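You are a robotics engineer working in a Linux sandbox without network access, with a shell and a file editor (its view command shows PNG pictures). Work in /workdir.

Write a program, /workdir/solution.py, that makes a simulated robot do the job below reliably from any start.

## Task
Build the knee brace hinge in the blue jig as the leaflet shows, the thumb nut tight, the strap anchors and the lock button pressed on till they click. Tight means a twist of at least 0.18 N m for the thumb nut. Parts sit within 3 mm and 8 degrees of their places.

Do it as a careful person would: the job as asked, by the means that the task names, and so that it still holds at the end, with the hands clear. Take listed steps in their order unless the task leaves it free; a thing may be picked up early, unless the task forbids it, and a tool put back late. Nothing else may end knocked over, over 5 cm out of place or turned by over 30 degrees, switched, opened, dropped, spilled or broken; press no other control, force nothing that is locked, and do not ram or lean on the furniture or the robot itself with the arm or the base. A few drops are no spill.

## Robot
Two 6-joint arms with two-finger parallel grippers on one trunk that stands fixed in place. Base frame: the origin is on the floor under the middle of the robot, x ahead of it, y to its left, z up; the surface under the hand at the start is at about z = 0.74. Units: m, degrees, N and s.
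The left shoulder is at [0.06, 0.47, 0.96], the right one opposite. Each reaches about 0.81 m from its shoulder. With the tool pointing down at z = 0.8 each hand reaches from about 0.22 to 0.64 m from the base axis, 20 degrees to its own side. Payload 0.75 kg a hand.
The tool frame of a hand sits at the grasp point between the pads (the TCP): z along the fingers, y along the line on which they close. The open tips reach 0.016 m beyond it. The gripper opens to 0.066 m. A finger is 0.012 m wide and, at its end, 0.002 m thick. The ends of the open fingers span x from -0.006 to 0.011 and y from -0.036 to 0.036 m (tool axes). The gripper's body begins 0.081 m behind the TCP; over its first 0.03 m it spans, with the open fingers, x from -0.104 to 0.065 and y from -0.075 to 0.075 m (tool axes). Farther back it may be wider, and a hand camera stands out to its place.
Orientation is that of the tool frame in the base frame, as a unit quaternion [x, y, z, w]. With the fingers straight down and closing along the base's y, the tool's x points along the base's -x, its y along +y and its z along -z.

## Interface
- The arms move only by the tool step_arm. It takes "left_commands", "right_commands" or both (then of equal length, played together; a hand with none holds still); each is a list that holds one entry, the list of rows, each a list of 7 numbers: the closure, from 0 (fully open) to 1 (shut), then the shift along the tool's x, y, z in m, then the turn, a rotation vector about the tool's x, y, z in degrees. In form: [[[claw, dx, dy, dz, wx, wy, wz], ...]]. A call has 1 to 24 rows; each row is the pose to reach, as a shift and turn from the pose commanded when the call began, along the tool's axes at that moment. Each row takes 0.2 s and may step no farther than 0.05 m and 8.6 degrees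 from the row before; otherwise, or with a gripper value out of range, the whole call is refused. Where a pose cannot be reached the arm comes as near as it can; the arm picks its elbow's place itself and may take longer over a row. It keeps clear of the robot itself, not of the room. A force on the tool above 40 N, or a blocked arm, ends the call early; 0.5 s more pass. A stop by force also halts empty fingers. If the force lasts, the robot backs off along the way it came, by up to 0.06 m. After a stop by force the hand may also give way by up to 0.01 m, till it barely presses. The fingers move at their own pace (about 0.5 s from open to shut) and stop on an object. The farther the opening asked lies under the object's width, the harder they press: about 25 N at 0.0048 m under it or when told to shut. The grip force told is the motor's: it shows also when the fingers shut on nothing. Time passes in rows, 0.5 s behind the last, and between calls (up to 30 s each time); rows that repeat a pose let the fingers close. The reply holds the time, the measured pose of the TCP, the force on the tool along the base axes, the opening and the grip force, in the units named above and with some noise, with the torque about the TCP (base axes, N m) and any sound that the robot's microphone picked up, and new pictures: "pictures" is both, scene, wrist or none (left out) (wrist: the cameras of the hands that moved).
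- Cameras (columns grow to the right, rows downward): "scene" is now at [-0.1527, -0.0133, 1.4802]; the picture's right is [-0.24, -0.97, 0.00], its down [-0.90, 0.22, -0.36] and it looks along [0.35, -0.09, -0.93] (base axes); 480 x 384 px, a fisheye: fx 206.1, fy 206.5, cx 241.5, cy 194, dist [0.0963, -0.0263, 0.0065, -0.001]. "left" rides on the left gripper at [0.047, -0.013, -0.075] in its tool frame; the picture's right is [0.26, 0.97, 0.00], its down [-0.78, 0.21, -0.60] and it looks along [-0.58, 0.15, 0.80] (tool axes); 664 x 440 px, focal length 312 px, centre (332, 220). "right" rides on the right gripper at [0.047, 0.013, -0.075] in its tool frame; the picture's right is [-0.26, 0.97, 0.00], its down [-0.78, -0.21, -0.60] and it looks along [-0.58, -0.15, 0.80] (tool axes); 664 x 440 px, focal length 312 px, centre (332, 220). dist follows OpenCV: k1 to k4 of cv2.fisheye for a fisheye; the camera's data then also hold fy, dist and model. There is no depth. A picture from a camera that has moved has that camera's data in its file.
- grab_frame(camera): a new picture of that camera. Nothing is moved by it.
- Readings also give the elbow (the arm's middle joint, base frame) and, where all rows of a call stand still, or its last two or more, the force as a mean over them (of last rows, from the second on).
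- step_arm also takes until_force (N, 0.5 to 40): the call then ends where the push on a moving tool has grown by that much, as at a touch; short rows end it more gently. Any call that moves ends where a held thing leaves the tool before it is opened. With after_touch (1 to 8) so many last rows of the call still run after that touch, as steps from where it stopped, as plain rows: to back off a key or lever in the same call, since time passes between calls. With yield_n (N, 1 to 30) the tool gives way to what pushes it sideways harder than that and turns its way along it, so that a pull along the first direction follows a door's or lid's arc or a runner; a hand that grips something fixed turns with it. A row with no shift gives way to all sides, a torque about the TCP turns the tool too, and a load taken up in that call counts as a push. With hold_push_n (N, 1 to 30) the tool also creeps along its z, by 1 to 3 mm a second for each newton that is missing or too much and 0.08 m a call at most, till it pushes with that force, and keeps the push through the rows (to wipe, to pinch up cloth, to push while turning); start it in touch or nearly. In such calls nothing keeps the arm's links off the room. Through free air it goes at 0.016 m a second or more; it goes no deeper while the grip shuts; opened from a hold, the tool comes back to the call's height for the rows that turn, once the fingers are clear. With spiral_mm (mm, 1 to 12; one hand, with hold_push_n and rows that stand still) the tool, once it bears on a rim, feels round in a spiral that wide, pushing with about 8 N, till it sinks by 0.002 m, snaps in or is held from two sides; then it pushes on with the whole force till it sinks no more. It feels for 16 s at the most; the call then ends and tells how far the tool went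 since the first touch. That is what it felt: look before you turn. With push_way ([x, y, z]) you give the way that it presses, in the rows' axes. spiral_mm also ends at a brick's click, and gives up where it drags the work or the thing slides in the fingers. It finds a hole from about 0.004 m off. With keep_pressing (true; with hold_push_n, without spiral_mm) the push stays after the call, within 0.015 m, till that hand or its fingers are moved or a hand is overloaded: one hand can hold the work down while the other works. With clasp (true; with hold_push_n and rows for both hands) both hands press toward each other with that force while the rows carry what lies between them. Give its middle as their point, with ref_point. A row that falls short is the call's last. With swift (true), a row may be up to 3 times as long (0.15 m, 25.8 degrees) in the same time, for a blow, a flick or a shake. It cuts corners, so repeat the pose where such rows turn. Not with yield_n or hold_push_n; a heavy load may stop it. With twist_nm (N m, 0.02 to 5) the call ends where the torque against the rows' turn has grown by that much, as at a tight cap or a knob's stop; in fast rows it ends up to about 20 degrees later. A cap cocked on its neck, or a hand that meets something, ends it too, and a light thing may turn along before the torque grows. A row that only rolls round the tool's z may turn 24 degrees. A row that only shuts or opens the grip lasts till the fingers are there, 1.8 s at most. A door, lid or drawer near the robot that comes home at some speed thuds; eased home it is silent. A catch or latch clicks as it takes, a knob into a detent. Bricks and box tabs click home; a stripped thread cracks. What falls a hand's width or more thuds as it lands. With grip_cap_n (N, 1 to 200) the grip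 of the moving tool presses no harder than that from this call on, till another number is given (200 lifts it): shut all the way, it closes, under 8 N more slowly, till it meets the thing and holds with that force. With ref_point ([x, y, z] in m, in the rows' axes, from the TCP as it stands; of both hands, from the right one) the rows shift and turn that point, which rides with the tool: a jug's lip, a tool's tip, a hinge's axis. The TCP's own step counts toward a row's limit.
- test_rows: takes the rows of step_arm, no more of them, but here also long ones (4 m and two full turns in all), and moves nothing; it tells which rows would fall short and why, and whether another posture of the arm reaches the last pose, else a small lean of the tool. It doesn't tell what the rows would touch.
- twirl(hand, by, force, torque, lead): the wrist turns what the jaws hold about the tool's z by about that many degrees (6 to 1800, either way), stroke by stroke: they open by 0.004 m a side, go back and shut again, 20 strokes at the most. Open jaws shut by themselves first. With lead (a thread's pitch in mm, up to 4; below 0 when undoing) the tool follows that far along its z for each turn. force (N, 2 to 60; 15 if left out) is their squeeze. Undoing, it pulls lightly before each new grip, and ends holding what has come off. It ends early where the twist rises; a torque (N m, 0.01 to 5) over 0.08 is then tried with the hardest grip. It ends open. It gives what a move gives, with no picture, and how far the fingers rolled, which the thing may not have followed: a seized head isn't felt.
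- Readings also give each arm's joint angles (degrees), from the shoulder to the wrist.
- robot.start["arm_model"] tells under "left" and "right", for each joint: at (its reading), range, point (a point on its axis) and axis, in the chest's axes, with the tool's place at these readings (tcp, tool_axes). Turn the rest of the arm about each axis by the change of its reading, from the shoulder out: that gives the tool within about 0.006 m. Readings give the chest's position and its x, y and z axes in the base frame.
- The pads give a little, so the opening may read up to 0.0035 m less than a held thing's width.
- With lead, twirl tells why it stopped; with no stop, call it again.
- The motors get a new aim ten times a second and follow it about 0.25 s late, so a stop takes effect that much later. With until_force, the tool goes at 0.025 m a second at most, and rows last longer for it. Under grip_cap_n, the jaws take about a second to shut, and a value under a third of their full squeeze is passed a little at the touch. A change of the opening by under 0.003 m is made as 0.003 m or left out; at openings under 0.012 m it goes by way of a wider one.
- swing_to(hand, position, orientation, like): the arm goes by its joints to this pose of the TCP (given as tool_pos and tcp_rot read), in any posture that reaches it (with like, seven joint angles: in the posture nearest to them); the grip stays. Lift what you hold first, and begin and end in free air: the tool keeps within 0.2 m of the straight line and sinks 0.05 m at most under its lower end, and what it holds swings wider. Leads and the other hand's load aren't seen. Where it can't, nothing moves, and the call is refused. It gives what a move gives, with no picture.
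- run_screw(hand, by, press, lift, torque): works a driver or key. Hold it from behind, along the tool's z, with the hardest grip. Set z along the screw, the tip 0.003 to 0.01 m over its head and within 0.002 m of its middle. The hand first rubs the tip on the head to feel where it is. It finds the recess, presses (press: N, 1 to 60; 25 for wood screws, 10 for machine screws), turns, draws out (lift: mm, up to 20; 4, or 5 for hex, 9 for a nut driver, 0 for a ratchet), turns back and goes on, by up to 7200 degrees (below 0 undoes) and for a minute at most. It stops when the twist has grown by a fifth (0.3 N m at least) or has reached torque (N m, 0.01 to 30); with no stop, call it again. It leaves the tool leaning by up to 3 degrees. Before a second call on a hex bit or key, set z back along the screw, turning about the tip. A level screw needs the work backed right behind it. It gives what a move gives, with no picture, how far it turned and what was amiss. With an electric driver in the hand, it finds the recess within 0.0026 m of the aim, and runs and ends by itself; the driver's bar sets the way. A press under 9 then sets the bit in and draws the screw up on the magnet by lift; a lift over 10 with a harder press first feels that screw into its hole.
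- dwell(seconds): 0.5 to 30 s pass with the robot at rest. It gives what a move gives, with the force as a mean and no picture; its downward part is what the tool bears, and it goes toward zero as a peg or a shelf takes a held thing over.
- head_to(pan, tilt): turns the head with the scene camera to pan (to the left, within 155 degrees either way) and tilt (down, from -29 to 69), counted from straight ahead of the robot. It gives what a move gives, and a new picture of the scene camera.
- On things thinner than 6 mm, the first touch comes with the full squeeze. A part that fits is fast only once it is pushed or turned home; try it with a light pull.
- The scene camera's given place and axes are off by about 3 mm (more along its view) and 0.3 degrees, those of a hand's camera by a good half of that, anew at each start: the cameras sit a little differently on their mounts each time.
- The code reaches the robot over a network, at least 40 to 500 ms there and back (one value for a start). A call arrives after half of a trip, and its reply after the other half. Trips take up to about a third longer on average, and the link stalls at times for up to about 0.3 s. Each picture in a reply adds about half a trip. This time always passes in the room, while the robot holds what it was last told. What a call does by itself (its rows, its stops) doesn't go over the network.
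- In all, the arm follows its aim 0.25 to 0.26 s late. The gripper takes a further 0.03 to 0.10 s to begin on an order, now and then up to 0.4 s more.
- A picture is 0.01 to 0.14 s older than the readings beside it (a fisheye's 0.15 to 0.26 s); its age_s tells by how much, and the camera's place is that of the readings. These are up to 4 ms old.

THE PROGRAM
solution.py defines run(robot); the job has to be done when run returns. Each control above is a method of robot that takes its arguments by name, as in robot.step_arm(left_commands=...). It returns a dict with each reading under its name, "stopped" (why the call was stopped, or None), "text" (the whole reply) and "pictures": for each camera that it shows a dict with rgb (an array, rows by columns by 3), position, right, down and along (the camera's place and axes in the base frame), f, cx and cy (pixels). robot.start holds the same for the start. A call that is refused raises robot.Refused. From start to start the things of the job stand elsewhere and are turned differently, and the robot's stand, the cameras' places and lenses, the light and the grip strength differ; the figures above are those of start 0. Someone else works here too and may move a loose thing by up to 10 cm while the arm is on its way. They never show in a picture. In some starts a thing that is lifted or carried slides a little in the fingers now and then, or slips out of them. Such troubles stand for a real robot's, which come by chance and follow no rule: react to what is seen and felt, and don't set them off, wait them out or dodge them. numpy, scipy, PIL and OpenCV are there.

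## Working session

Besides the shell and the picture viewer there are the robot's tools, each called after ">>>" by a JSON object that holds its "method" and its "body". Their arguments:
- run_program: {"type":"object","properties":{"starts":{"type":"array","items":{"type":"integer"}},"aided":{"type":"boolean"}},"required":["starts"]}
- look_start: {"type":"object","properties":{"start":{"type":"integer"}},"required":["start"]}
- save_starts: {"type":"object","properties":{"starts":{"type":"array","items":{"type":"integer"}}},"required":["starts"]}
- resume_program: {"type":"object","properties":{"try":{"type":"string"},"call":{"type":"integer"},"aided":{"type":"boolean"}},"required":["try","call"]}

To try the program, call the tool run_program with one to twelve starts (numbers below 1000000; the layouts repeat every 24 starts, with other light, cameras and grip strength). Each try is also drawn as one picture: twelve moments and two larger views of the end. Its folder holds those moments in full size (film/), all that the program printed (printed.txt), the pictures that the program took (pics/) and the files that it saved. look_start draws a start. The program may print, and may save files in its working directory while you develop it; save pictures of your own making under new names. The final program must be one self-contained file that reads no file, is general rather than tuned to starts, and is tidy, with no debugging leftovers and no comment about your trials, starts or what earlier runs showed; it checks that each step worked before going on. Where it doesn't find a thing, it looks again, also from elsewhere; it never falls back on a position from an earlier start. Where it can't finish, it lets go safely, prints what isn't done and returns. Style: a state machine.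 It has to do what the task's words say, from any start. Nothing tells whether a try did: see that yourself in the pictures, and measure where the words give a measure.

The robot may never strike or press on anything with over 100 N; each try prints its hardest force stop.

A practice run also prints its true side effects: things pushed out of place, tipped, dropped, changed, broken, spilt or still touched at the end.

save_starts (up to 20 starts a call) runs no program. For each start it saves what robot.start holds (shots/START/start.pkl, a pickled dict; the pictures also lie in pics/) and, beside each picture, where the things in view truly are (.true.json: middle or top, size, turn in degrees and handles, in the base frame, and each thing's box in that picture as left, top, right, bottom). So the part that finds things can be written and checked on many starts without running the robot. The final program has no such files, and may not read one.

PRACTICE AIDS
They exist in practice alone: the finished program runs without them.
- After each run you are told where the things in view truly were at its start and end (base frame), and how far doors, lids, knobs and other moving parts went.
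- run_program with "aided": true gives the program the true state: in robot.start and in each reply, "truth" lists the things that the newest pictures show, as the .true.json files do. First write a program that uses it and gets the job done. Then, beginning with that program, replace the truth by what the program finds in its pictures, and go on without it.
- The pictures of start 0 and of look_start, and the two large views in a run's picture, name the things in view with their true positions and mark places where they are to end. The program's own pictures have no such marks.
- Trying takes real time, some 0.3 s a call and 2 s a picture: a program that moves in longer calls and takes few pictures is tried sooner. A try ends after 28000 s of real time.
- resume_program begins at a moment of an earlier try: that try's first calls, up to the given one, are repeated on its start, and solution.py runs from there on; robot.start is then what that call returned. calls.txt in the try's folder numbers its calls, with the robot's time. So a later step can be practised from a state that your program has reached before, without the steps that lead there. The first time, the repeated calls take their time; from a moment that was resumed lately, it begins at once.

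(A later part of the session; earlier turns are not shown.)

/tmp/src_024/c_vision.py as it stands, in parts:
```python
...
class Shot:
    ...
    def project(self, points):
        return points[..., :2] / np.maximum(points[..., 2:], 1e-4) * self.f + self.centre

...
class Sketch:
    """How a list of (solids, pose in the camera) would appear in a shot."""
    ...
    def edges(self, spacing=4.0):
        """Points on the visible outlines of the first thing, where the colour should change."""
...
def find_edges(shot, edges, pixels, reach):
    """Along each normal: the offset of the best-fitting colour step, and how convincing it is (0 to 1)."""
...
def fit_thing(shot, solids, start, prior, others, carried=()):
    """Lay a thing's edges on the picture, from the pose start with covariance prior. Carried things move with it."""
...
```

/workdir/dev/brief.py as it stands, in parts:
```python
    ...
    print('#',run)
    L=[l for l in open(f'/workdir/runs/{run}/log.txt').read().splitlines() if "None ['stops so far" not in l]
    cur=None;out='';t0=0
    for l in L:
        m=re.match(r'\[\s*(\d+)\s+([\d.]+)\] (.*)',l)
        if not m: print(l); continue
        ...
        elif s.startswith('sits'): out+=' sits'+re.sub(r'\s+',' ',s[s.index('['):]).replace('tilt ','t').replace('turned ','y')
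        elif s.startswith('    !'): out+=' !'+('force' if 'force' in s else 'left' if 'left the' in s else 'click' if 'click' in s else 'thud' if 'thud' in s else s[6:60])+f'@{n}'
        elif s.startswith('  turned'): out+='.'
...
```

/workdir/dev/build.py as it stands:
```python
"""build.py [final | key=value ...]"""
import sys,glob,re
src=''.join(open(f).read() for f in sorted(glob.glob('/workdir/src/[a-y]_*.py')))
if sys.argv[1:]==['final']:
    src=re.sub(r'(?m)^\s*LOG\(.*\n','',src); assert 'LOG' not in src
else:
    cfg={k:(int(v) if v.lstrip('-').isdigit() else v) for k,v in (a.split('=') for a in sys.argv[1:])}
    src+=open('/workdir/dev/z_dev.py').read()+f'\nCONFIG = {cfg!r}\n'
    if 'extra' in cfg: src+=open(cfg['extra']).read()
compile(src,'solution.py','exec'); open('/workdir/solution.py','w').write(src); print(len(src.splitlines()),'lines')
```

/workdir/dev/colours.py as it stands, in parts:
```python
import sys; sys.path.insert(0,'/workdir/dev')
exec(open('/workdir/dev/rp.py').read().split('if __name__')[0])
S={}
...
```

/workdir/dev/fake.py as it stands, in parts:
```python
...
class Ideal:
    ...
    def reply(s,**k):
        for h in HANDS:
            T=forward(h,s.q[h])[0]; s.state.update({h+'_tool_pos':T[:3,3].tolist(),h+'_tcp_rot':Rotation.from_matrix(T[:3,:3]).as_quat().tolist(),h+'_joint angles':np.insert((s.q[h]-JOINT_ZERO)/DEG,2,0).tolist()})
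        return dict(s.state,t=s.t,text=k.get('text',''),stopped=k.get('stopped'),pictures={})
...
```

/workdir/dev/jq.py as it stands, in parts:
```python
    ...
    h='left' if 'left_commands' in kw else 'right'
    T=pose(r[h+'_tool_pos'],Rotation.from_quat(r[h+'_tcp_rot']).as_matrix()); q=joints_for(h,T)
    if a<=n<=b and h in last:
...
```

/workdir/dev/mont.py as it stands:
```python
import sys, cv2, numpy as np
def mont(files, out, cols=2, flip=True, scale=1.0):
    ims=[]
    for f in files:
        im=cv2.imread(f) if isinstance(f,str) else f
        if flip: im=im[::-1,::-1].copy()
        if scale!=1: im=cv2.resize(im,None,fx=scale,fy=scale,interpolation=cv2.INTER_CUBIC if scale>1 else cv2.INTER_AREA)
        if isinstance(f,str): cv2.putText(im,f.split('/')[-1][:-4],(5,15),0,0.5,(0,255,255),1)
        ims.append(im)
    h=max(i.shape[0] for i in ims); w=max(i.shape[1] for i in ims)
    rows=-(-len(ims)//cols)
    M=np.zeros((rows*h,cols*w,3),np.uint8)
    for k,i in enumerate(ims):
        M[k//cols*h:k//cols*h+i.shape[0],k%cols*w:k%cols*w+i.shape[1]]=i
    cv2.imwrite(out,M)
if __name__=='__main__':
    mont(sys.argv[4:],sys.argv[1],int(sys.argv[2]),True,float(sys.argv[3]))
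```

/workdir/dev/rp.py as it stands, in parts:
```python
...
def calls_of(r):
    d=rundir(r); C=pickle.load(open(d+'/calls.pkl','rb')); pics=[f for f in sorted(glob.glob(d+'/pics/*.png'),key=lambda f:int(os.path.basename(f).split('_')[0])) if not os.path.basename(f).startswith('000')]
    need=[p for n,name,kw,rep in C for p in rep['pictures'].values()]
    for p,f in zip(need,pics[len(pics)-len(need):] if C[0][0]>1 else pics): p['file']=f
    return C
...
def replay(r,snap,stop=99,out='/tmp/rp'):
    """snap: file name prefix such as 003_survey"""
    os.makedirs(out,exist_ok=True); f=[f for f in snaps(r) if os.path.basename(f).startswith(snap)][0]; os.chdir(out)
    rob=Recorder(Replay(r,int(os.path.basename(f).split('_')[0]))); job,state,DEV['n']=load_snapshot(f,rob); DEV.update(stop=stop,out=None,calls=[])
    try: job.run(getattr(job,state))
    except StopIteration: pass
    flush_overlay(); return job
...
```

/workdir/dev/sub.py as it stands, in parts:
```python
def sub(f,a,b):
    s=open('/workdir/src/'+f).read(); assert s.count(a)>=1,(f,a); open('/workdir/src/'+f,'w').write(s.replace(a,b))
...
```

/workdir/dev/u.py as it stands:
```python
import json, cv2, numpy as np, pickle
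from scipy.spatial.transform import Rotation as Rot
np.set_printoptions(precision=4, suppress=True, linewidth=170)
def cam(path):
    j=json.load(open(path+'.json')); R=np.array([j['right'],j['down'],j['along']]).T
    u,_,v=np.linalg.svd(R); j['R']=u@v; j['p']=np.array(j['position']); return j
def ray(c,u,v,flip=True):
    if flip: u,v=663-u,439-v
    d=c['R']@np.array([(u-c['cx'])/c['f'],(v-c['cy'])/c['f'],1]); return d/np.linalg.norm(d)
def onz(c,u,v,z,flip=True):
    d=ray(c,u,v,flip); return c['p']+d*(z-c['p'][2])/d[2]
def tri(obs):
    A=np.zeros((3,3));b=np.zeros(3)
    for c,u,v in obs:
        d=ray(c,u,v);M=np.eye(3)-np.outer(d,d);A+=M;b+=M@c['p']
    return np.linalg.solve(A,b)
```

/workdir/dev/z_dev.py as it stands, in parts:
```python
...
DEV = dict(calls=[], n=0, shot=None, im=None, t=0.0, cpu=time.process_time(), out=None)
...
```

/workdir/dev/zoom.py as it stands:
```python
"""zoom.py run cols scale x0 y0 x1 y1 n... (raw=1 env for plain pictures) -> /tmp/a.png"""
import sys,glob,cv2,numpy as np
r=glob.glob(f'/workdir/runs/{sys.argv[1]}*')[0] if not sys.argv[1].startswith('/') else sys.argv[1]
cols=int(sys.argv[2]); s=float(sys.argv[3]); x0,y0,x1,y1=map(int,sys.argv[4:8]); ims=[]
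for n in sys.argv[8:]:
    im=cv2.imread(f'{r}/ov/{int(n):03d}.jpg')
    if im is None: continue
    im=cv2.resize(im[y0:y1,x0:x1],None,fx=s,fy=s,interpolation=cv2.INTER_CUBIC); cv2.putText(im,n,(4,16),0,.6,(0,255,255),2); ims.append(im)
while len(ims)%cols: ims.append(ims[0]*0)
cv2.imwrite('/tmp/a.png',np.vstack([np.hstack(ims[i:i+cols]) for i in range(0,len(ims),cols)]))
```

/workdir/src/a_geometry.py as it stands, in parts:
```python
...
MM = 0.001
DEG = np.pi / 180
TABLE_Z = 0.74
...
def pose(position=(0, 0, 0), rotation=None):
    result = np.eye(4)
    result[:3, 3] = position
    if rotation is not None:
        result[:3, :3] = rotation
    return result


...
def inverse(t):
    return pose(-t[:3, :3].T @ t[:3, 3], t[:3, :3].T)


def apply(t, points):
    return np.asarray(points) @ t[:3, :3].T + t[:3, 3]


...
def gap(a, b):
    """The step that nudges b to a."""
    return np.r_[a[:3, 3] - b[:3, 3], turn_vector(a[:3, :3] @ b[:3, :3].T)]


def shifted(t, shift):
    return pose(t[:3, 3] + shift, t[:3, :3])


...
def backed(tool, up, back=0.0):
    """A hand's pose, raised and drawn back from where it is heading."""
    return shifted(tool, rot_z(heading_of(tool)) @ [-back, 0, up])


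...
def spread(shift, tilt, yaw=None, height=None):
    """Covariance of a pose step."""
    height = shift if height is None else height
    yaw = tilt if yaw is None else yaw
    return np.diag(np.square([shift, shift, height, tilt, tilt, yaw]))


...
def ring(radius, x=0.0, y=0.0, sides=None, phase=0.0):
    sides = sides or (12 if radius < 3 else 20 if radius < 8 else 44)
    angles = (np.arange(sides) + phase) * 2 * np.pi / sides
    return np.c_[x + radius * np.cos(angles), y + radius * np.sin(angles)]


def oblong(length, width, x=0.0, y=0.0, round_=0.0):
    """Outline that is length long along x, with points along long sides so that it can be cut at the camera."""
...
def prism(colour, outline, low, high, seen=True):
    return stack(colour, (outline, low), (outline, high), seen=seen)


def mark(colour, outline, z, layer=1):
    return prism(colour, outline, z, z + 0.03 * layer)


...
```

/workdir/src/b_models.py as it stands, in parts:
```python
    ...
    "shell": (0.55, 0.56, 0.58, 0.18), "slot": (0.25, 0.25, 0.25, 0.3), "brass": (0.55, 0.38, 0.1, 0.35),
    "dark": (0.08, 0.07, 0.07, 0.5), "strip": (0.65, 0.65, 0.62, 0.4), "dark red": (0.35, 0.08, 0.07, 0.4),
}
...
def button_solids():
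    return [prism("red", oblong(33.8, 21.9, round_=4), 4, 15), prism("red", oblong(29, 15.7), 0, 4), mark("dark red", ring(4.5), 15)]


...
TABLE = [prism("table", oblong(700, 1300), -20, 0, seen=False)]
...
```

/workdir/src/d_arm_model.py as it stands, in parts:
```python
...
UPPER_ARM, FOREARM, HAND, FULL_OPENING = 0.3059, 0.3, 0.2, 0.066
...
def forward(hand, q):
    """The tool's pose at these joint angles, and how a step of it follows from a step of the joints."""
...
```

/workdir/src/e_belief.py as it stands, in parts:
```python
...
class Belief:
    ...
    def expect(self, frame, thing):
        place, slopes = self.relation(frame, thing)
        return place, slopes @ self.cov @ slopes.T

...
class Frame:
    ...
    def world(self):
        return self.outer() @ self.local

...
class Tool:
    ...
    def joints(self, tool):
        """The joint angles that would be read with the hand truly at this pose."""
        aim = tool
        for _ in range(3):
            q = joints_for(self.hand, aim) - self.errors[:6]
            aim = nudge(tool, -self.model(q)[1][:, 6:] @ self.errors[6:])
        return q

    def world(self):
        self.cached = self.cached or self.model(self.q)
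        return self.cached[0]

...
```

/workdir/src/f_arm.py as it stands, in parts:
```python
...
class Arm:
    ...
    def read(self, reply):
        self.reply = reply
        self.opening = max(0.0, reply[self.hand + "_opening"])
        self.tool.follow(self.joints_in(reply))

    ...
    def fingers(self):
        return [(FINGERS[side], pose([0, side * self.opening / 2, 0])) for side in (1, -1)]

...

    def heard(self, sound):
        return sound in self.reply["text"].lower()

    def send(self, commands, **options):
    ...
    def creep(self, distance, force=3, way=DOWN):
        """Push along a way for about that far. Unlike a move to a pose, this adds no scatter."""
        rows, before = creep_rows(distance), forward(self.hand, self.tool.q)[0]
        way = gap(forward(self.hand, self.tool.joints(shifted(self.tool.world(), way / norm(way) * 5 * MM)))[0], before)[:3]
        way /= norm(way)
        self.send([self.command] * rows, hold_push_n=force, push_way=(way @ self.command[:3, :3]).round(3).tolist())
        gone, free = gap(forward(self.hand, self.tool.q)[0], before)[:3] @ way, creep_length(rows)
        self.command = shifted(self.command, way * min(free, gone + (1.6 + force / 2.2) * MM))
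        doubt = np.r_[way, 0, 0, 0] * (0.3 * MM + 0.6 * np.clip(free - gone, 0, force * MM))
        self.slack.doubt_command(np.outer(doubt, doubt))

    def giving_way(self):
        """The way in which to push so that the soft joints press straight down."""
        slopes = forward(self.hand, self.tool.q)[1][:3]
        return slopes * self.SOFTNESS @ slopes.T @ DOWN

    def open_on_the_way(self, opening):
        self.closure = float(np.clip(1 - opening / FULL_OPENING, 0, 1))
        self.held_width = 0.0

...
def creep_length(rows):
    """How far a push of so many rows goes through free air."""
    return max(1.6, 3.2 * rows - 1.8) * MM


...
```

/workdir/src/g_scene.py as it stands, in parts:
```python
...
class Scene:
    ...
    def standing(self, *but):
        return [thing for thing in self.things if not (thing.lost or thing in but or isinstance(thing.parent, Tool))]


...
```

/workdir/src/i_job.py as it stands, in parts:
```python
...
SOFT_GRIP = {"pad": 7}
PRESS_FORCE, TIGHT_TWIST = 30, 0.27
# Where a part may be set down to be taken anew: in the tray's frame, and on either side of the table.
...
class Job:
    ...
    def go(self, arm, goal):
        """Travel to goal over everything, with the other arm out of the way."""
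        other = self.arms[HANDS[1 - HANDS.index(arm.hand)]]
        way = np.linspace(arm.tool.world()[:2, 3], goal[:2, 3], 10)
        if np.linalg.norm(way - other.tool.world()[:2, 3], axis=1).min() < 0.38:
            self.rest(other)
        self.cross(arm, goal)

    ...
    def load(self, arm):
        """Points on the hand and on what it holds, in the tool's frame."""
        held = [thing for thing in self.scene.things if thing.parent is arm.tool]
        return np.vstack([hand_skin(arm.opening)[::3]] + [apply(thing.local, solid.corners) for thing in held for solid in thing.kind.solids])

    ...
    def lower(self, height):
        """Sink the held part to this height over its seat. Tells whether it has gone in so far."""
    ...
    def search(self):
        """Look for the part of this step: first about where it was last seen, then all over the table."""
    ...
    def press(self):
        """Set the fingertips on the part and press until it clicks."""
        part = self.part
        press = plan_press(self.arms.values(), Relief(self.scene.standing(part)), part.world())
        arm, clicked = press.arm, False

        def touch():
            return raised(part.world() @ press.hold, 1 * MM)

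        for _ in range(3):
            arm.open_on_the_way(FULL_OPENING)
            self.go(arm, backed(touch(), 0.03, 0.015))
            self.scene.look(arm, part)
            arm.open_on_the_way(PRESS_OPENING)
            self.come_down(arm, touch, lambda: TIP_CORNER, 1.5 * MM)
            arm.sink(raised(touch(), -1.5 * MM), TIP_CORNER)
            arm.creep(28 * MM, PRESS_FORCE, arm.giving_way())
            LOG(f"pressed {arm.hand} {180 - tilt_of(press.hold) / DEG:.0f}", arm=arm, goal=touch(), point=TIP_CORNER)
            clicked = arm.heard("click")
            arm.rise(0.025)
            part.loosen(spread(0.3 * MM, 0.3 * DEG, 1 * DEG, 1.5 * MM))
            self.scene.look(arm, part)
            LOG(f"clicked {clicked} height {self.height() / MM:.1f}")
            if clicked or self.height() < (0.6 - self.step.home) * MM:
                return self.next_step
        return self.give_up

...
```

View /tmp/a.png

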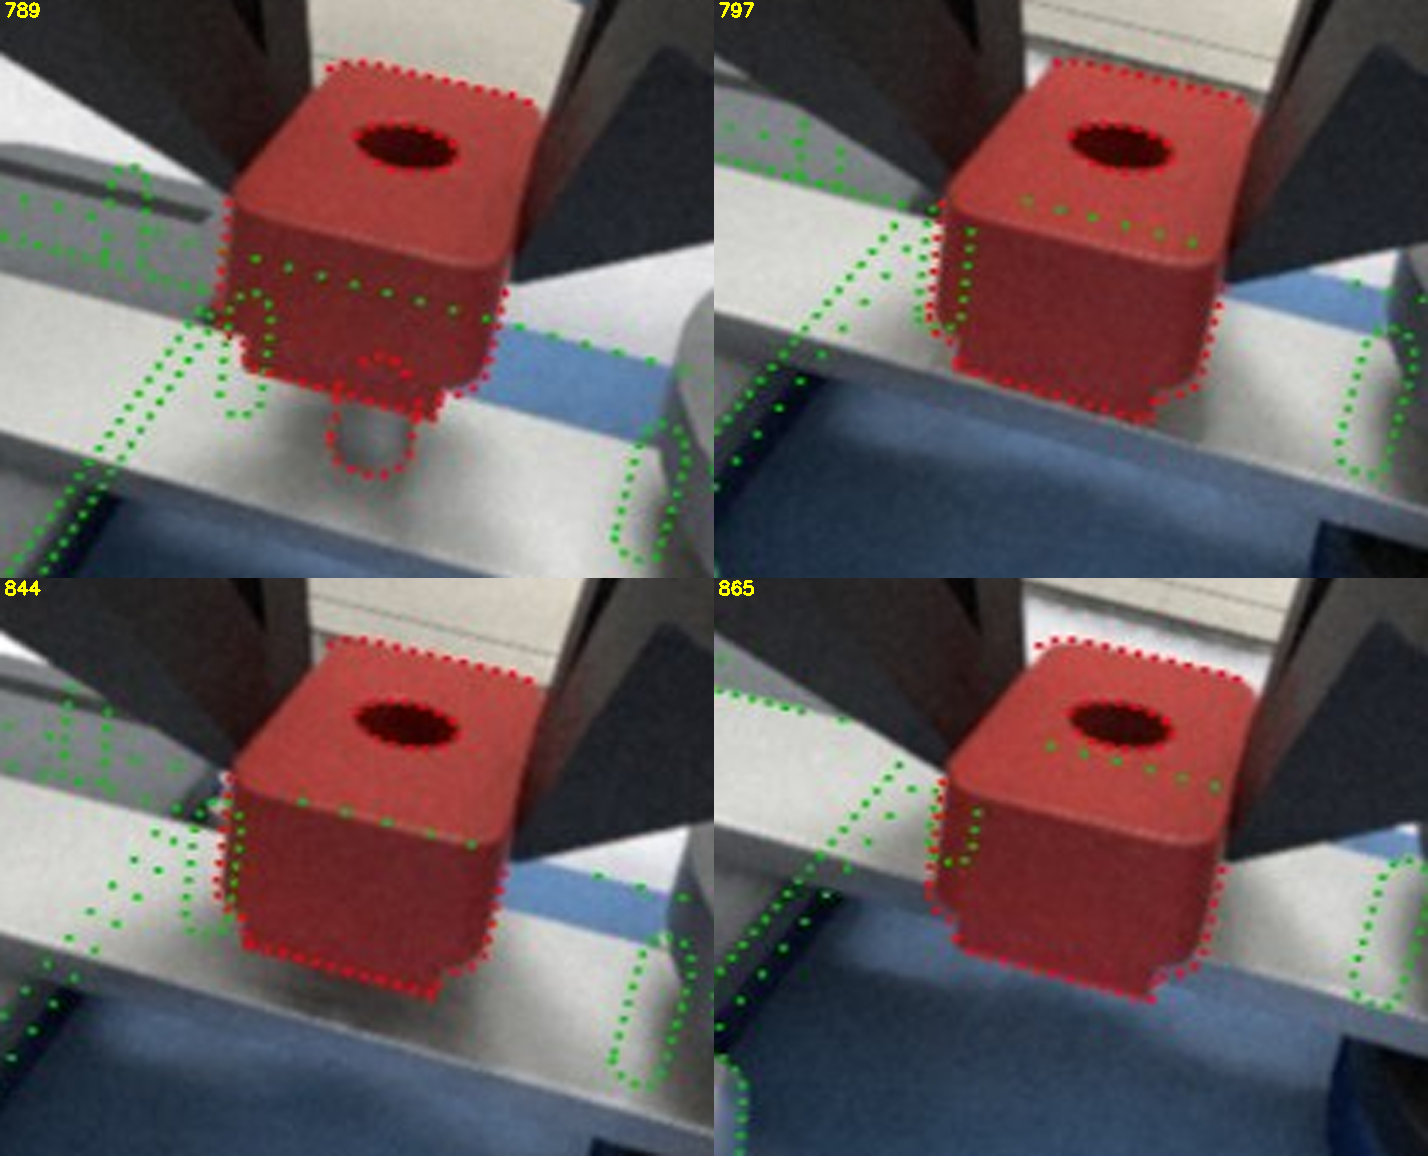

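```bash
cd /workdir; cat > dev/bias.py <<'E'
"""bias.py run... : seen-true of held parts at the last hover less that of the same part seated (mm), in the hand's axes (along heading, left, up)"""
import sys,re,glob,pickle,numpy as np,collections
from scipy.spatial.transform import Rotation
np.set_printoptions(suppress=True,precision=1,linewidth=200)
res=collections.defaultdict(list)
for run in sys.argv[1:]:
    C={n:r for n,_,_,r in pickle.load(open(f'/workdir/runs/{run}/calls.pkl','rb'))}
    state=None;held=[];name=None
    for l in open(f'/workdir/runs/{run}/log.txt'):
        m=re.match(r'\[\s*(\d+)\s+([\d.]+)\] (.*)',l)
        if not m: continue
        n,s=int(m[1]),m[3]
        if s.startswith('== '):
            state=s.split()[1]
            if state=='choose': held=[]
        elif s.startswith('plan'): p=s.split(); i=p.index('cost'); name=' '.join(p[1:i-1]); hand=p[i-1]; tilt=p[i+3]
        elif s.startswith('  hover'): last='hover'
        elif s.startswith('  sink'): last='sink'
        elif '| seen' in s and name and f' {name} ' in s.split(' d ')[0]:
            m=re.search(r'seen \[(.*?)\] true \[(.*?)\] foot (\S+) yaw (\S+)',s)
            d=np.array(m[1].split(),float)-np.r_[np.array(m[2].split(','),float),float(m[3])]*1000
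            if state=='place' and last=='hover' and n-1 in C and hand+'_tcp_rot' in C[n-1]:
                R=Rotation.from_quat(C[n-1][hand+'_tcp_rot']).as_matrix(); h=np.arctan2(-R[1,0],-R[0,0]); held.append(d)
            if state=='check' and held:
                b=np.mean(held,0)-d; c,s_=np.cos(h),np.sin(h); res[name].append(np.r_[c*b[0]+s_*b[1],-s_*b[0]+c*b[1],b[2]]); held=[]
for k,v in res.items(): print(f'{k:10s} n{len(v):3d} mean',np.mean(v,0),'sd',np.std(v,0))
E
python3 dev/bias.py 024_start0 024_start1 024_start2 024_start4 024_start5 024_start6 024_start7 024_start8 025_start3 017_start3; grep -n "anchor 0\.\|nut 0\." runs/025_start3/log.txt | cut -c1-200 | sed 's/  */ /g' | head -50
```

```text
cuff       n 29 mean [-0.6 -0.2  0.9] sd [0.6 0.5 1.7]
pad        n  6 mean [-0.7 -0.4  0.7] sd [0.6 0.3 0.4]
hub        n  6 mean [ 0.1 -0.6  0.4] sd [0.2 0.4 0.4]
washer     n 10 mean [-0.8 -0.2  0.4] sd [0.8 0.4 0.4]
thigh bar  n  4 mean [-6.  -9.4  3.2] sd [8.6 9.3 1.3]
calf bar   n  2 mean [-2.3  0.4  0.2] sd [1.6 0.5 1.1]
plate      n  2 mean [-0.2  0.2  0.5] sd [0.2 0.2 0.1]
green pin  n  2 mean [ 0.5 -0.   0. ] sd [0.3 0.2 0.1]
red pin    n  2 mean [ 1.8  0.3 -0. ] sd [1.2 0.5 0.4]
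nut        n  2 mean [-0.4 -0.1  0.2] sd [0.4 0.2 0.2]
button     n  1 mean [-1.7  0.2  1.4] sd [0. 0. 0.]
anchor     n  2 mean [-0.6 -0.2  0.2] sd [0.3 0.4 0.4]
6:[729 1110.2] right nut 0.90 n83 d [-0.7 -0.3 -0.1 0. 0. 2.5] s 1 | seen [ 633.4 -283.5 739.9] true [0.628, -0.289] foot 0.74 yaw -53.0 tilt 0
10:[731 1113.3] right nut 0.91 n95 d [ 0.1 0.6 -0.5 0.1 0. 2.9] s 4 | seen [ 633.5 -282.9 739.5] true [0.628, -0.289] foot 0.74 yaw -53.0 tilt 0
21:[739 1127.1] right nut 0.93 n75 d [ 0.1 -0. 0.2 -0.8 0.7 1.3] s 2 | seen [576.3 -7.1 833.8] true [0.574, -0.012] foot 0.834 yaw -81.0 tilt 0
26:[741 1130.0] right nut 0.92 n71 d [ 0. 0. -0.1 -0.3 0.5 0.8] s 1 | seen [597.5 17.6 821.2] true [0.595, 0.012] foot 0.82 yaw -81.0 tilt 1
33:[747 1136.3] right nut 0.91 n84 d [-0.1 -0. 0. -0. -0.1 1.3] s 0 | seen [595.1 14.4 801.2] true [0.593, 0.009] foot 0.8 yaw -81.0 tilt 0
38:[751 1142.2] right nut 0.93 n82 d [-0. -0.1 -0.2 -0.2 -0.1 1.5] s 1 | seen [595.4 15.2 800.1] true [0.593, 0.01] foot 0.8 yaw -81.0 tilt 0
221:[883 1339.0] left anchor 0.98 n107 d [ 0.6 0.3 -0.9 0. 0.1 0.3] s 2 | seen [590.2 454. 739.1] true [0.59, 0.448] foot 0.74 yaw -94.0 tilt 0
223:[885 1342.0] left anchor 0.99 n160 d [-0.1 -0. -0.7 0. 0. -0.1] s 2 | seen [589.7 453.8 739.2] true [0.59, 0.448] foot 0.74 yaw -94.0 tilt 0
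233:[893 1353.4] left anchor 0.97 n147 d [-0.3 0. 0.1 -0. 0.4 -0. ] s 0 | seen [562.1 208. 804.2] true [0.561, 0.203] foot 0.805 yaw -90.0 tilt 0
237:[895 1356.2] left anchor 0.99 n153 d [-0. -0. 0. -0. 0.1 -0. ] s 0 | seen [596.7 209.3 793. ] true [0.595, 0.204] foot 0.793 yaw -90.0 tilt 1
245:[902 1363.4] left anchor 0.94 n150 d [-0.2 -0. 0.2 0. 0.1 0.1] s 0 | seen [592.8 208.6 775.4] true [0.592, 0.204] foot 0.775 yaw -90.0 tilt 1
250:[906 1369.0] left anchor 0.94 n99 d [-0.1 -0.3 -0.2 0.1 -0.1 -0.2] s 0 | seen [592.7 209. 772.9] true [0.591, 0.204] foot 0.773 yaw -90.0 tilt 0
255:[908 1373.0] left anchor 0.94 n132 d [-0.2 -0.4 -0.3 -0.2 0.1 -0.1] s 2 | seen [592.7 208.7 772.5] true [0.591, 0.204] foot 0.773 yaw -90.0 tilt 0
265:[918 1386.8] left anchor 0.92 n135 d [ 0.1 0.7 -1.5 -0.4 0.1 -0.1] s 4 | seen [592.8 209.5 771.3] true [0.591, 0.205] foot 0.772 yaw -90.0 tilt 0
273:[920 1390.7] left anchor 0.98 n105 d [ 0.4 -0.1 -0.5 0. 0.1 0.1] s 1 | seen [550. 365.4 739.5] true [0.55, 0.361] foot 0.74 yaw -116.0 tilt 0
276:[922 1393.7] left anchor 0.99 n154 d [-0.2 -0.4 -0.6 -0. 0.1 0. ] s 2 | seen [549.5 365.1 739.3] true [0.55, 0.361] foot 0.74 yaw -116.0 tilt 0
287:[931 1407.6] left anchor 0.99 n151 d [-0.6 0.1 0.2 0.1 0.4 -0.2] s 1 | seen [561.5 118.4 806.6] true [0.56, 0.114] foot 0.806 yaw -90.0 tilt 0
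291:[933 1410.4] left anchor 0.98 n152 d [ 0. 0. -0. 0.1 -0. -0. ] s 0 | seen [596.5 120.1 791.6] true [0.595, 0.115] foot 0.791 yaw -90.0 tilt 0
301:[942 1420.8] left anchor 0.96 n146 d [-0.1 -0. 0.1 0.1 -0. 0.1] s 0 | seen [592.8 120.2 773.2] true [0.591, 0.115] foot 0.773 yaw -90.0 tilt 0
306:[946 1426.6] left anchor 0.95 n109 d [-0.5 0.7 -0.1 0.1 0.2 0.1] s 2 | seen [593.4 120.4 773. ] true [0.591, 0.115] foot 0.773 yaw -90.0 tilt 0
311:[948 1430.8] left anchor 0.95 n135 d [-0.4 -0.1 -0.1 -0.2 -0.1 -0. ] s 2 | seen [593.3 120.3 772.8] true [0.591, 0.115] foot 0.773 yaw -90.0 tilt 0
322:[958 1444.8] left anchor 0.93 n144 d [-0.1 0.2 -1.2 -0.2 -0.2 -0.8] s 2 | seen [593.3 120.5 771.7] true [0.591, 0.115] foot 0.772 yaw -91.0 tilt 0
325:[960 1447.3] left anchor 0.94 n131 d [ 0.1 0. -0.1 -0.1 0.1 -0.1] s 0 | seen [593.4 120.5 771.6] true [0.591, 0.115] foot 0.772 yaw -91.0 tilt 0
334:[970 1461.2] left anchor 0.94 n141 d [ 0. 0.3 -0. -0.1 -0.1 -0.6] s 1 | seen [593.4 120.8 771.6] true [0.591, 0.115] foot 0.772 yaw -91.0 tilt 0
341:[972 1465.5] right anchor 0.98 n117 d [ 0. -0. -0.2 0. 0.1 0.1] s 0
343:[974 1468.5] right anchor 0.99 n166 d [-0. -0.3 -0.1 0. 0.2 -0.1] s 1
352:[982 1483.9] right anchor 0.99 n148 d [ 0.2 0.1 0.2 0. 0.3 -0. ] s 1
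356:[984 1486.5] right anchor 0.98 n147 d [ 0. 0. -0. 0. 0. -0.] s 0
368:[995 1499.5] right anchor 0.94 n141 d [-0.3 0. 0.3 -0. 0.1 0.1] s 0
373:[999 1505.5] right anchor 0.93 n108 d [ 0.7 0.6 0.2 -0.2 0.3 3.6] s 10
378:[1001 1509.8] right anchor 0.90 n117 d [-0.2 -0.1 0.1 -0.1 -0.1 0.3] s 1
388:[1012 1525.1] right anchor 0.93 n135 d [-0.9 -1.2 -1.4 -0.1 -0.3 0.1] s 14
394:[1014 1529.8] right anchor 0.98 n119 d [ 0.2 -0.4 -0.2 -0. 0.1 -0. ] s 1
396:[1016 1532.8] right anchor 0.99 n174 d [-0.3 -0.2 -0.2 0. 0.2 0.1] s 1
407:[1025 1545.3] right anchor 0.99 n151 d [ 0.5 0. 0.4 -0.2 0.3 0. ] s 2
411:[1027 1548.1] right anchor 0.98 n146 d [ 0.2 -0. -0.1 -0. -0.1 -0.1] s 0
419:[1034 1555.4] right anchor 0.94 n143 d [-0.3 0.1 0.3 -0.1 0.2 -0.1] s 0
424:[1038 1561.8] right anchor 0.94 n107 d [-0.3 0.1 -0. -0. 0.2 -1.3] s 1
429:[1040 1565.6] right anchor 0.91 n127 d [-0.3 0.2 -0.3 0.1 0.1 0.1] s 2
442:[1052 1581.4] right anchor 0.91 n134 d [-0.8 -0.2 -1.5 0.1 -0. 0. ] s 4
```

```bash
cd /workdir; ls runs/025_start3/pics | grep png | head -100 | tr '\n' ' '; cat dev/rp.py; python3 dev/zoom.py 025_start3 3 2.4 190 190 430 400 755 778 869 885 895 902 933 984 1027
```

```text
1005_left.png 1009_left.png 1011_left.png 1022_left.png 1024_left.png 1034_left.png 1036_right.png 1038_right.png 1046_right.png 1048_right.png 1059_right.png 1063_right.png 1065_right.png 1077_right.png 1079_right.png 1081_right.png 1090_right.png 1092_right.png 1099_right.png 1103_right.png 1105_right.png 1117_right.png 783_left.png 788_right.png 790_right.png 798_right.png 800_right.png 806_right.png 810_right.png 812_right.png 814_right.png 826_right.png 836_left.png 838_left.png 847_left.png 849_left.png 857_left.png 860_left.png 862_left.png 871_left.png 874_left.png 876_left.png 883_left.png 886_left.png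 888_left.png 894_left.png 897_left.png 899_left.png 905_left.png 908_left.png 910_left.png 916_left.png 920_left.png 922_left.png 927_left.png 931_left.png 933_left.png 943_left.png 945_left.png 947_left.png 955_left.png 957_left.png 964_left.png 969_left.png 971_left.png 981_left.png 983_left.png 985_left.png 994_left.png 996_left.png """offline replay helpers"""
exec(open('/workdir/dev/lib.py').read())
exec(open('/workdir/dev/z_dev.py').read().replace("def run(robot)","def dev_run(robot)"))
def rundir(r): return glob.glob(f'/workdir/runs/{r}*')[0]
def calls_of(r):
    d=rundir(r); C=pickle.load(open(d+'/calls.pkl','rb')); pics=[f for f in sorted(glob.glob(d+'/pics/*.png'),key=lambda f:int(os.path.basename(f).split('_')[0])) if not os.path.basename(f).startswith('000')]
    need=[p for n,name,kw,rep in C for p in rep['pictures'].values()]
    for p,f in zip(need,pics[len(pics)-len(need):] if C[0][0]>1 else pics): p['file']=f
    return C
def withrgb(rep):
    rep=dict(rep); rep['pictures']={c:dict(p,rgb=cv2.imread(p['file'])[...,::-1].copy()) for c,p in rep['pictures'].items()}; return rep
class Replay:
    class Refused(Exception): pass
    def __init__(s,r,after=0):
        s.C=[c for c in calls_of(r) if c[0]>after]; s.start=None
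    def __getattr__(s,name):
        def call(**kw):
            while s.C:
                n,nm,k,rep=s.C.pop(0)
                if nm==name and k.keys()==kw.keys() and k.get('camera')==kw.get('camera'): DEV['n']=n-1; return withrgb(rep)
            raise StopIteration
        return call
def snaps(r): return sorted(glob.glob(rundir(r)+'/snap/*.pkl'),key=os.path.getmtime)
def replay(r,snap,stop=99,out='/tmp/rp'):
    """snap: file name prefix such as 003_survey"""
    os.makedirs(out,exist_ok=True); f=[f for f in snaps(r) if os.path.basename(f).startswith(snap)][0]; os.chdir(out)
    rob=Recorder(Replay(r,int(os.path.basename(f).split('_')[0]))); job,state,DEV['n']=load_snapshot(f,rob); DEV.update(stop=stop,out=None,calls=[])
    try: job.run(getattr(job,state))
    except StopIteration: pass
    flush_overlay(); return job
if __name__=='__main__':
    os.system('rm -rf /tmp/rp'); replay(sys.argv[1],sys.argv[2],int(sys.argv[3]) if len(sys.argv)>3 else 99); print(open('/tmp/rp/log.txt').read())
```

View /tmp/a.png

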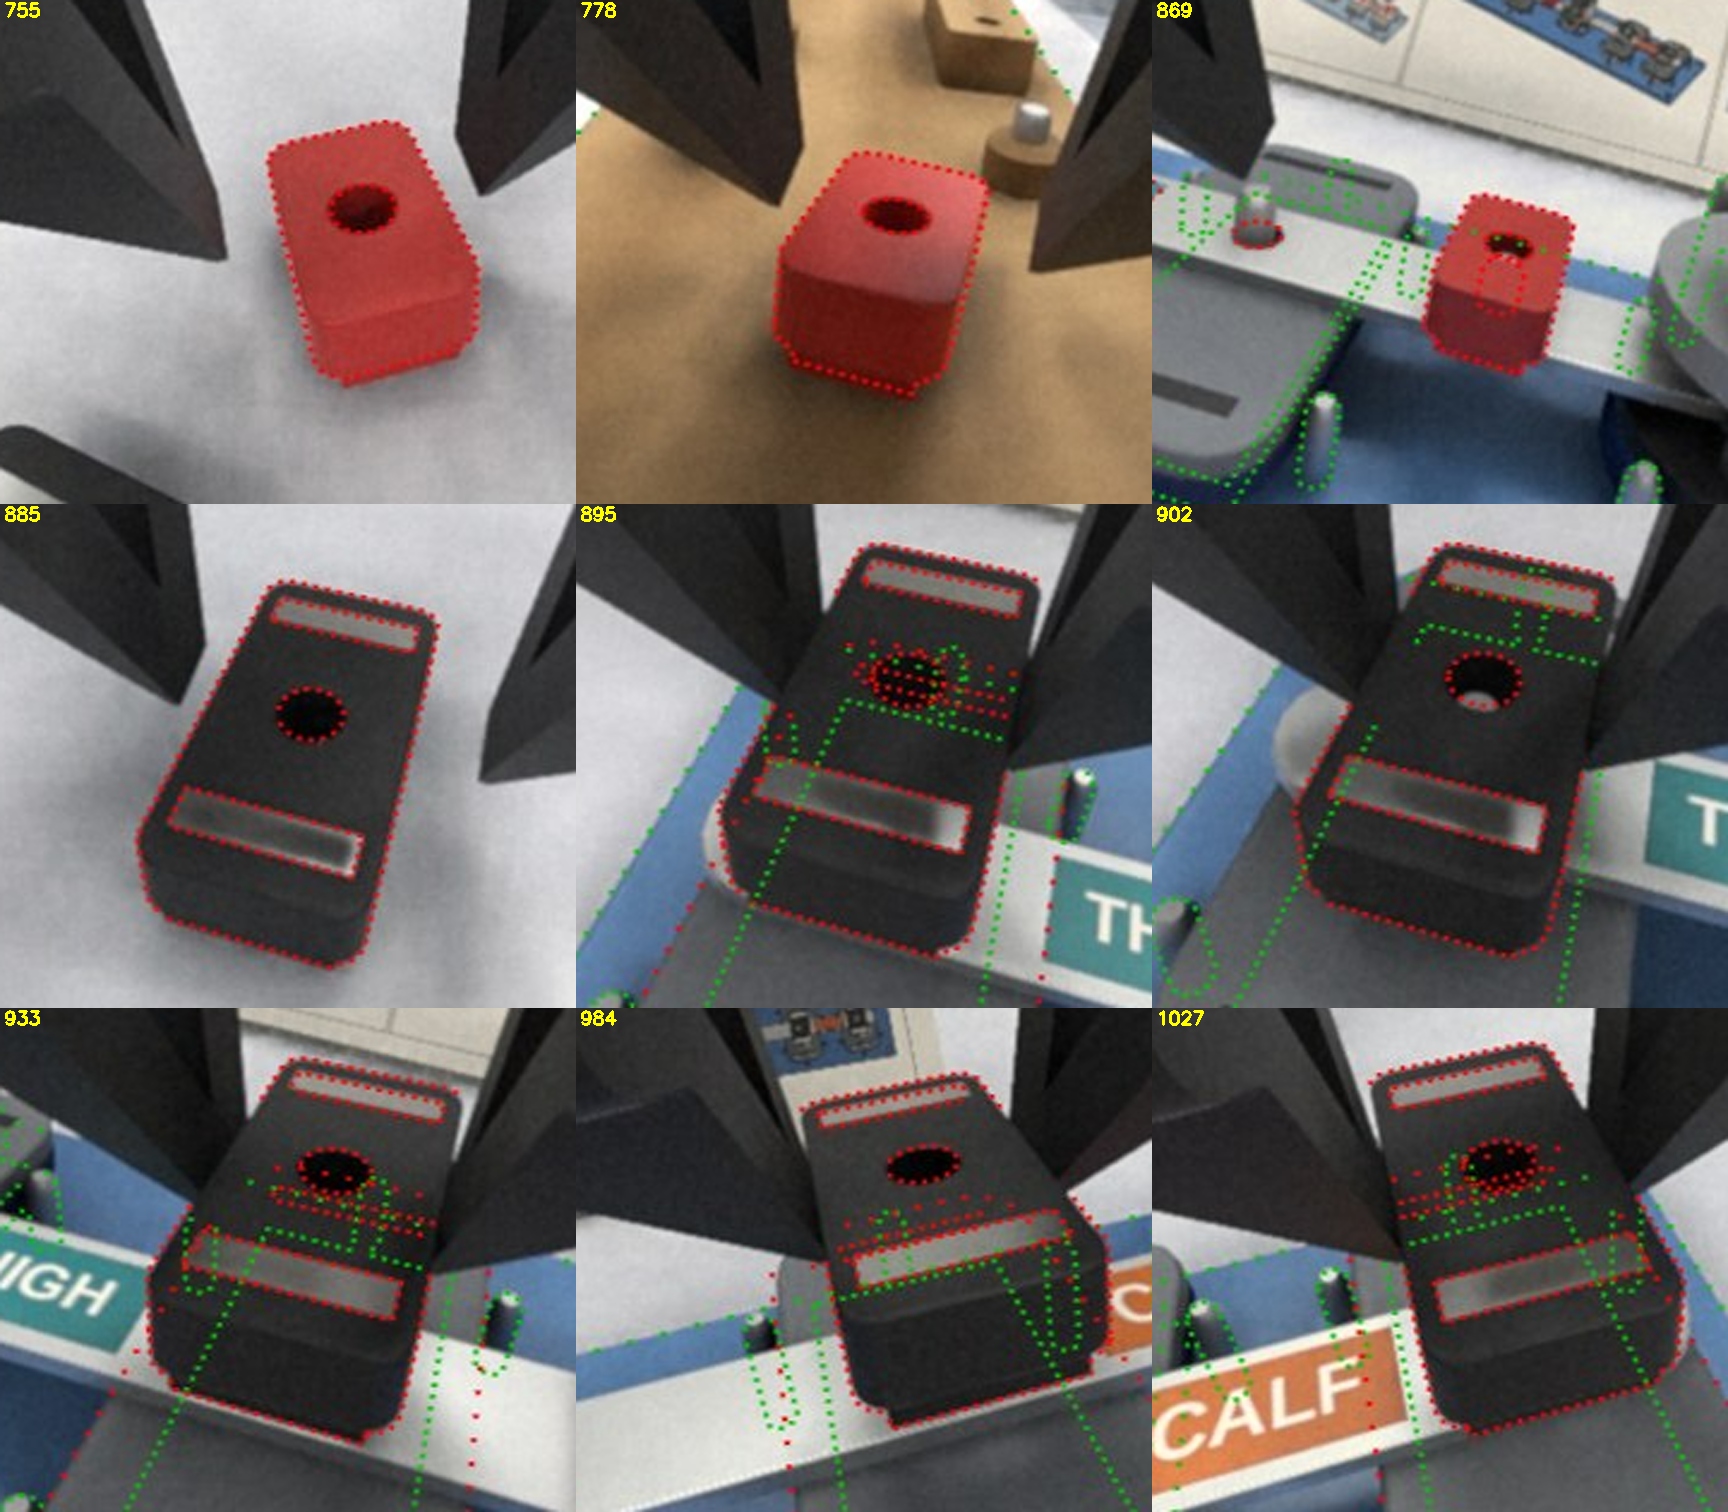

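```bash
cd /workdir; cat dev/lib.py; cat > /tmp/t_btn.py <<'E'
exec(open('/workdir/dev/rp.py').read().split("if __name__")[0])
C=calls_of('025_start3'); by={n:rep for n,_,_,rep in C}
# collect shots and poses by replay
got=[]
old=Scene.see
def see(self,arm,shot,thing,least=0.5):
    r=old(self,arm,shot,thing,least)
    if thing.name=='button':
        got.append((DEV['n'],shot,self.belief.expect(arm.camera,thing)[0],[(s,inverse(arm.camera.local)@p) for s,p in arm.fingers()]+[(o.kind.solids,inverse(arm.camera.world())@o.world()) for o in self.standing(thing)]+[(TABLE,inverse(arm.camera.world())@pose([.69,0,TABLE_Z]))]))
    return r
Scene.see=see
try: replay('025_start3','751_choose',16)
except Exception as e: print(e)
print([g[0] for g in got])
def model(L=33.8,W=21.9,r=4,l=29,w=15.7,h=4,H=15,hole=4.5):
    return [prism("red", oblong(L, W, round_=r), h, H), prism("red", oblong(l, w), 0, h), mark("dark red", ring(hole), H)]
def score(sol):
    tot=[];ds=[]
    for n,shot,place,others in got[::2]:
        f=fit_thing(shot,sol,place,spread(1.5*MM,2*DEG),others)
        e=Sketch(shot,[(sol,f.place)]+others).edges(2); px=shot.project(apply(f.place,e.point)); off,q=find_edges(shot,e,px,3.0)
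        tot.append(np.mean(np.where(q>0.25,np.minimum(off**2,1.5),1.5)))
    return np.mean(tot)
P=dict(L=33.8,W=21.9,r=4,l=33,w=15.7,h=4,H=15,hole=4.5)
print('old',score(model()))
best=score(model(**P)); print(best)
for it in range(2):
    for k,steps in (('l',(-.7,.7)),('w',(-.5,.5)),('h',(-.4,.4)),('r',(-.5,.5)),('hole',(-.15,.15))):
        for s in steps:
            while True:
                Q=dict(P); Q[k]+=s; sc=score(model(**Q))
                if sc<best: best,P=sc,Q
                else: break
    print(best,P)
for k,v in (('L',34),('W',22)):
    Q=dict(P); Q[k]=v; print(k,score(model(**Q)))
E
python3 /tmp/t_btn.py
```

```text
import sys,glob,os,time; sys.path.insert(0,'/workdir/dev')
from u import *
from mont import mont
VERB=[0]; IMS=[]
def overlay(shot,sc,arm,thing,fit,scale=1):
    im=cv2.resize(np.clip(shot.image[...,::-1]*215,0,255).astype(np.uint8),None,fx=scale,fy=scale,interpolation=cv2.INTER_CUBIC)
    th=[(thing.kind.solids,fit.place)]+[(s,inverse(arm.camera.local)@p) for s,p in arm.fingers()]+[([prism('table',oblong(3000,3000),900,910,False)],np.eye(4))]
    e=Sketch(shot,th).edges(3)
    for p in shot.project(apply(fit.place,e.point)): cv2.circle(im,tuple(np.rint(((p+.5)*scale-.5)*16).astype(int)),10,(0,0,255),-1,cv2.LINE_AA,4)
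    return im
def LOG(text,shot=None,arm=None,thing=None,fit=None):
    if VERB[0]: print(text)
    if VERB[0]>1 and shot is not None: IMS.append(overlay(shot,None,arm,thing,fit))
for f in sorted(glob.glob('/workdir/src/[a-y]_*.py')): exec(compile(open(f).read(),f,'exec'))
class Fake:
    def __init__(s,start): s.start=start
def truth(s):
    out=[]
    for f in glob.glob(f'/workdir/shots/{s}/pics/*.true.json'):
        for t in json.load(open(f))['things']:
            if not any(t['name']==o['name'] and norm(np.subtract(t['centre'],o['centre']))<.005 for o in out): out.append(t)
    return out
[753, 755, 766, 776, 778, 787, 789, 797, 800, 802, 810, 813, 815, 822, 825, 827, 833, 836, 838, 844, 847, 849, 855, 858, 860, 865, 869, 871, 881]
old 0.5242841150049179
0.38107940909864435
0.13641522952775822 {'L': 33.8, 'W': 21.9, 'r': 4, 'l': 31.599999999999998, 'w': 15.7, 'h': 4, 'H': 15, 'hole': 4.5}
0.13641522952775822 {'L': 33.8, 'W': 21.9, 'r': 4, 'l': 31.599999999999998, 'w': 15.7, 'h': 4, 'H': 15, 'hole': 4.5}
L 0.13521078406211257
W 0.14622490862217388
```

```bash
cd /workdir; grep -n "pressed\|heal" runs/025_start3/log.txt | sed 's/  */ /g'; python3 - <<'E'
import pickle
C=pickle.load(open('/workdir/runs/025_start3/calls.pkl','rb'))
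for n,name,kw,r in C:
    if kw.get('hold_push_n',0)>10: print(n,{k:v for k,v in kw.items() if 'commands' not in k},len(next(v for k,v in kw.items() if 'commands' in k)[0]),r['t'],r['text'][:900].replace('\n',' | ')[:900] if n<900 else '')
E
cat runs/025_start3/printed.txt | tail
```

```text
60:[764 1165.6] heal right [ 2.5 -0.9 4.3 -0. -1. -0. ]
211:[877 1328.9] pressed left 31: miss [ 1.8 0.3 -2.9] [-0.4 -5.2 -0.6] F [-6. 1. 25.] open 13.3
212:[878 1330.7] heal left [ -5. 4.9 -23.6 -0.7 -0.9 0.2]
213:[880 1333.8] heal left [-4.7 4. -7.9 0.9 0.7 -0.2]
263:[915 1383.4] pressed left 15: miss [ 0.3 0.6 -2.1] [ 0.2 -4.6 -0.3] F [-6. -1. 31.] open 13.3
319:[955 1441.3] pressed left 23: miss [ 1.5 -0.5 -2.4] [-0.5 -5.1 -0.3] F [-7. -0. 28.] open 12.9
320:[956 1443.1] heal left [ -7.5 5.3 -24.4 -0.6 -0.7 0. ]
332:[967 1457.7] pressed left 23: miss [ 2. 0.1 -1.3] [-0.2 -4.8 -0.1] F [-8. -0. 31.] open 13.3
386:[1008 1520.3] pressed right 27: miss [ 0.6 -0.1 -1.9] [ 0.1 -5.1 0.2] F [-8. -1. 27.] open 12.6
439:[1049 1578.1] pressed right 15: miss [ 1. -0.6 -2. ] [ 0.1 -4.8 -0.3] F [-6. 1. 30.] open 12.6
440:[1051 1581.4] heal right [-4.5 -2.7 -4.5 0. -0.1 -0.1]
877 {'hold_push_n': 30, 'push_way': [0.812, 0.104, 0.574]} 9 1328.9 t: 1328.9 | left_tool_pos: [0.5949, 0.0684, 0.8053] | left_tcp_rot: [0.242, 0.917, -0.104, 0.298] | left_force: [-5.0, 3.8, 24.6] | left_mean force: [-1.86, 2.7, 16.41] | left_ft_torque: [0.24, 0.04, 0.09] | left_opening: 0.0133 | left_gripper_force: 0.0 | left_joint angles: [37.5, 53.6, 0.0, 61.0, -4.2, 28.8, 10.9] | left_elbow: [0.2799, 0.302, 1.09] | right_tool_pos: [0.3285, -0.4337, 0.9398] | right_tcp_rot: [-0.077, 0.997, 0.006, -0.027] | right_force: [0.0, 0.6, 0.6] | right_mean force: [0.01, -0.05, 0.03] | right_ft_torque: [-0.05, 0.01, 0.01] | right_opening: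 0.0279 | right_gripper_force: 0.0 | right_joint angles: [7.1, -9.5, 0.0, 124.4, 0.9, 68.1, -2.1] | right_elbow: [0.0688, -0.4689, 1.266] | left joints allow a turn about the tool's z of: [180.0, -160.0] | chest position: [-0.0004, 0.0002, 0.9599] | chest axes: [[1.0, 0.0, 0.0007], [0.0, 1.0, -0.0001], [-0.0007, 0.0001, 1.0]] 
915 {'hold_push_n': 30, 'push_way': [0.665, 0.043, 0.745]} 9 1383.4 
955 {'hold_push_n': 30, 'push_way': [0.736, 0.099, 0.67]} 9 1441.3 
967 {'hold_push_n': 30, 'push_way': [0.739, 0.09, 0.668]} 9 1457.7 
1008 {'hold_push_n': 30, 'push_way': [0.733, -0.006, 0.68]} 9 1520.3 
1049 {'hold_push_n': 30, 'push_way': [0.581, -0.014, 0.814]} 9 1578.1 
The hinge is built.
placed 20 t 1586.5 calls 1053 cpu 17
```

```bash
cd /workdir; cat > /tmp/e.py <<'E'
import sys; sys.path.insert(0,'/workdir/dev')
from sub import *
sub('b_models','prism("red", oblong(33.8, 21.9, round_=4), 4, 15), prism("red", oblong(29, 15.7), 0, 4)','prism("red", oblong(33.9, 21.9, round_=4), 4, 15), prism("red", oblong(31.7, 15.7), 0, 4)')
sub('f_arm','''        gone, free = gap(forward(self.hand, self.tool.q)[0], before)[:3] @ way, creep_length(rows)
        self.command = shifted(self.command, way * min(free, gone + (1.6 + force / 2.2) * MM))
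''','''        gone, free = gap(forward(self.hand, self.tool.q)[0], before)[:3] @ way, creep_length(rows) * max(1, force / 15)
        self.command = shifted(self.command, way * min(free, gone + (1.3 * force - 1) * MM))
''')
sub('f_arm','''    def heard(self, sound):
        return sound in self.reply["text"].lower()
''','''    def heard(self, *sounds):
        return any(sound in self.reply["text"].lower() for sound in sounds)
''')
sub('i_job','PRESS_FORCE, TIGHT_TWIST = 30, 0.27','PRESS_FORCES, TIGHT_TWIST = (29, 33, 33), 0.27')
sub('i_job','''        for _ in range(3):
            arm.open_on_the_way(FULL_OPENING)
            self.go(arm, backed(touch()''','''        for force in PRESS_FORCES:
            arm.open_on_the_way(FULL_OPENING)
            self.go(arm, backed(touch()''')
sub('i_job','arm.creep(28 * MM, PRESS_FORCE, arm.giving_way())','arm.creep(35 * MM, force, arm.giving_way())')
sub('i_job','arm.heard("click")','arm.heard("click", "snap")')
sub('i_job','arm, clicked = press.arm, False','arm = press.arm')
E
cat dev/sub.py; python3 /tmp/e.py; sed -i "s/'click' if 'click' in s/'snap' if 'snap' in s/" dev/brief.py; grep -n click dev/fake.py; python3 dev/build.py; python3 dev/fake.py 2 | tail -3
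```

```text
def sub(f,a,b):
    s=open('/workdir/src/'+f).read(); assert s.count(a)>=1,(f,a); open('/workdir/src/'+f,'w').write(s.replace(a,b))
def between(f,a,b,new):
    s=open('/workdir/src/'+f).read(); i=s.index(a); j=s.index(b,i) if b else len(s); open('/workdir/src/'+f,'w').write(s[:i]+new+s[j:])
40:        return s.reply(text='click' if kw.get('hold_push_n',0)>10 else '')
2071 lines
The hinge is built.
t 808.0999999999979 calls 425 upsets 0Traceback (most recent call last):
  File "/tmp/e.py", line 3, in <module>
    sub('b_models','prism("red", oblong(33.8, 21.9, round_=4), 4, 15), prism("red", oblong(29, 15.7), 0, 4)','prism("red", oblong(33.9, 21.9, round_=4), 4, 15), prism("red", oblong(31.7, 15.7), 0, 4)')
    ~~~^^^^^^^^^^^^^^^^^^^^^^^^^^^^^^^^^^^^^^^^^^^^^^^^^^^^^^^^^^^^^^^^^^^^^^^^^^^^^^^^^^^^^^^^^^^^^^^^^^^^^^^^^^^^^^^^^^^^^^^^^^^^^^^^^^^^^^^^^^^^^^^^^^^^^^^^^^^^^^^^^^^^^^^^^^^^^^^^^^^^^^^^^^^^^^^^^^
  File "/workdir/dev/sub.py", line 2, in sub
    s=open('/workdir/src/'+f).read(); assert s.count(a)>=1,(f,a); open('/workdir/src/'+f,'w').write(s.replace(a,b))
      ~~~~^^^^^^^^^^^^^^^^^^^
FileNotFoundError: [Errno 2] No such file or directory: '/workdir/src/b_models'
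```

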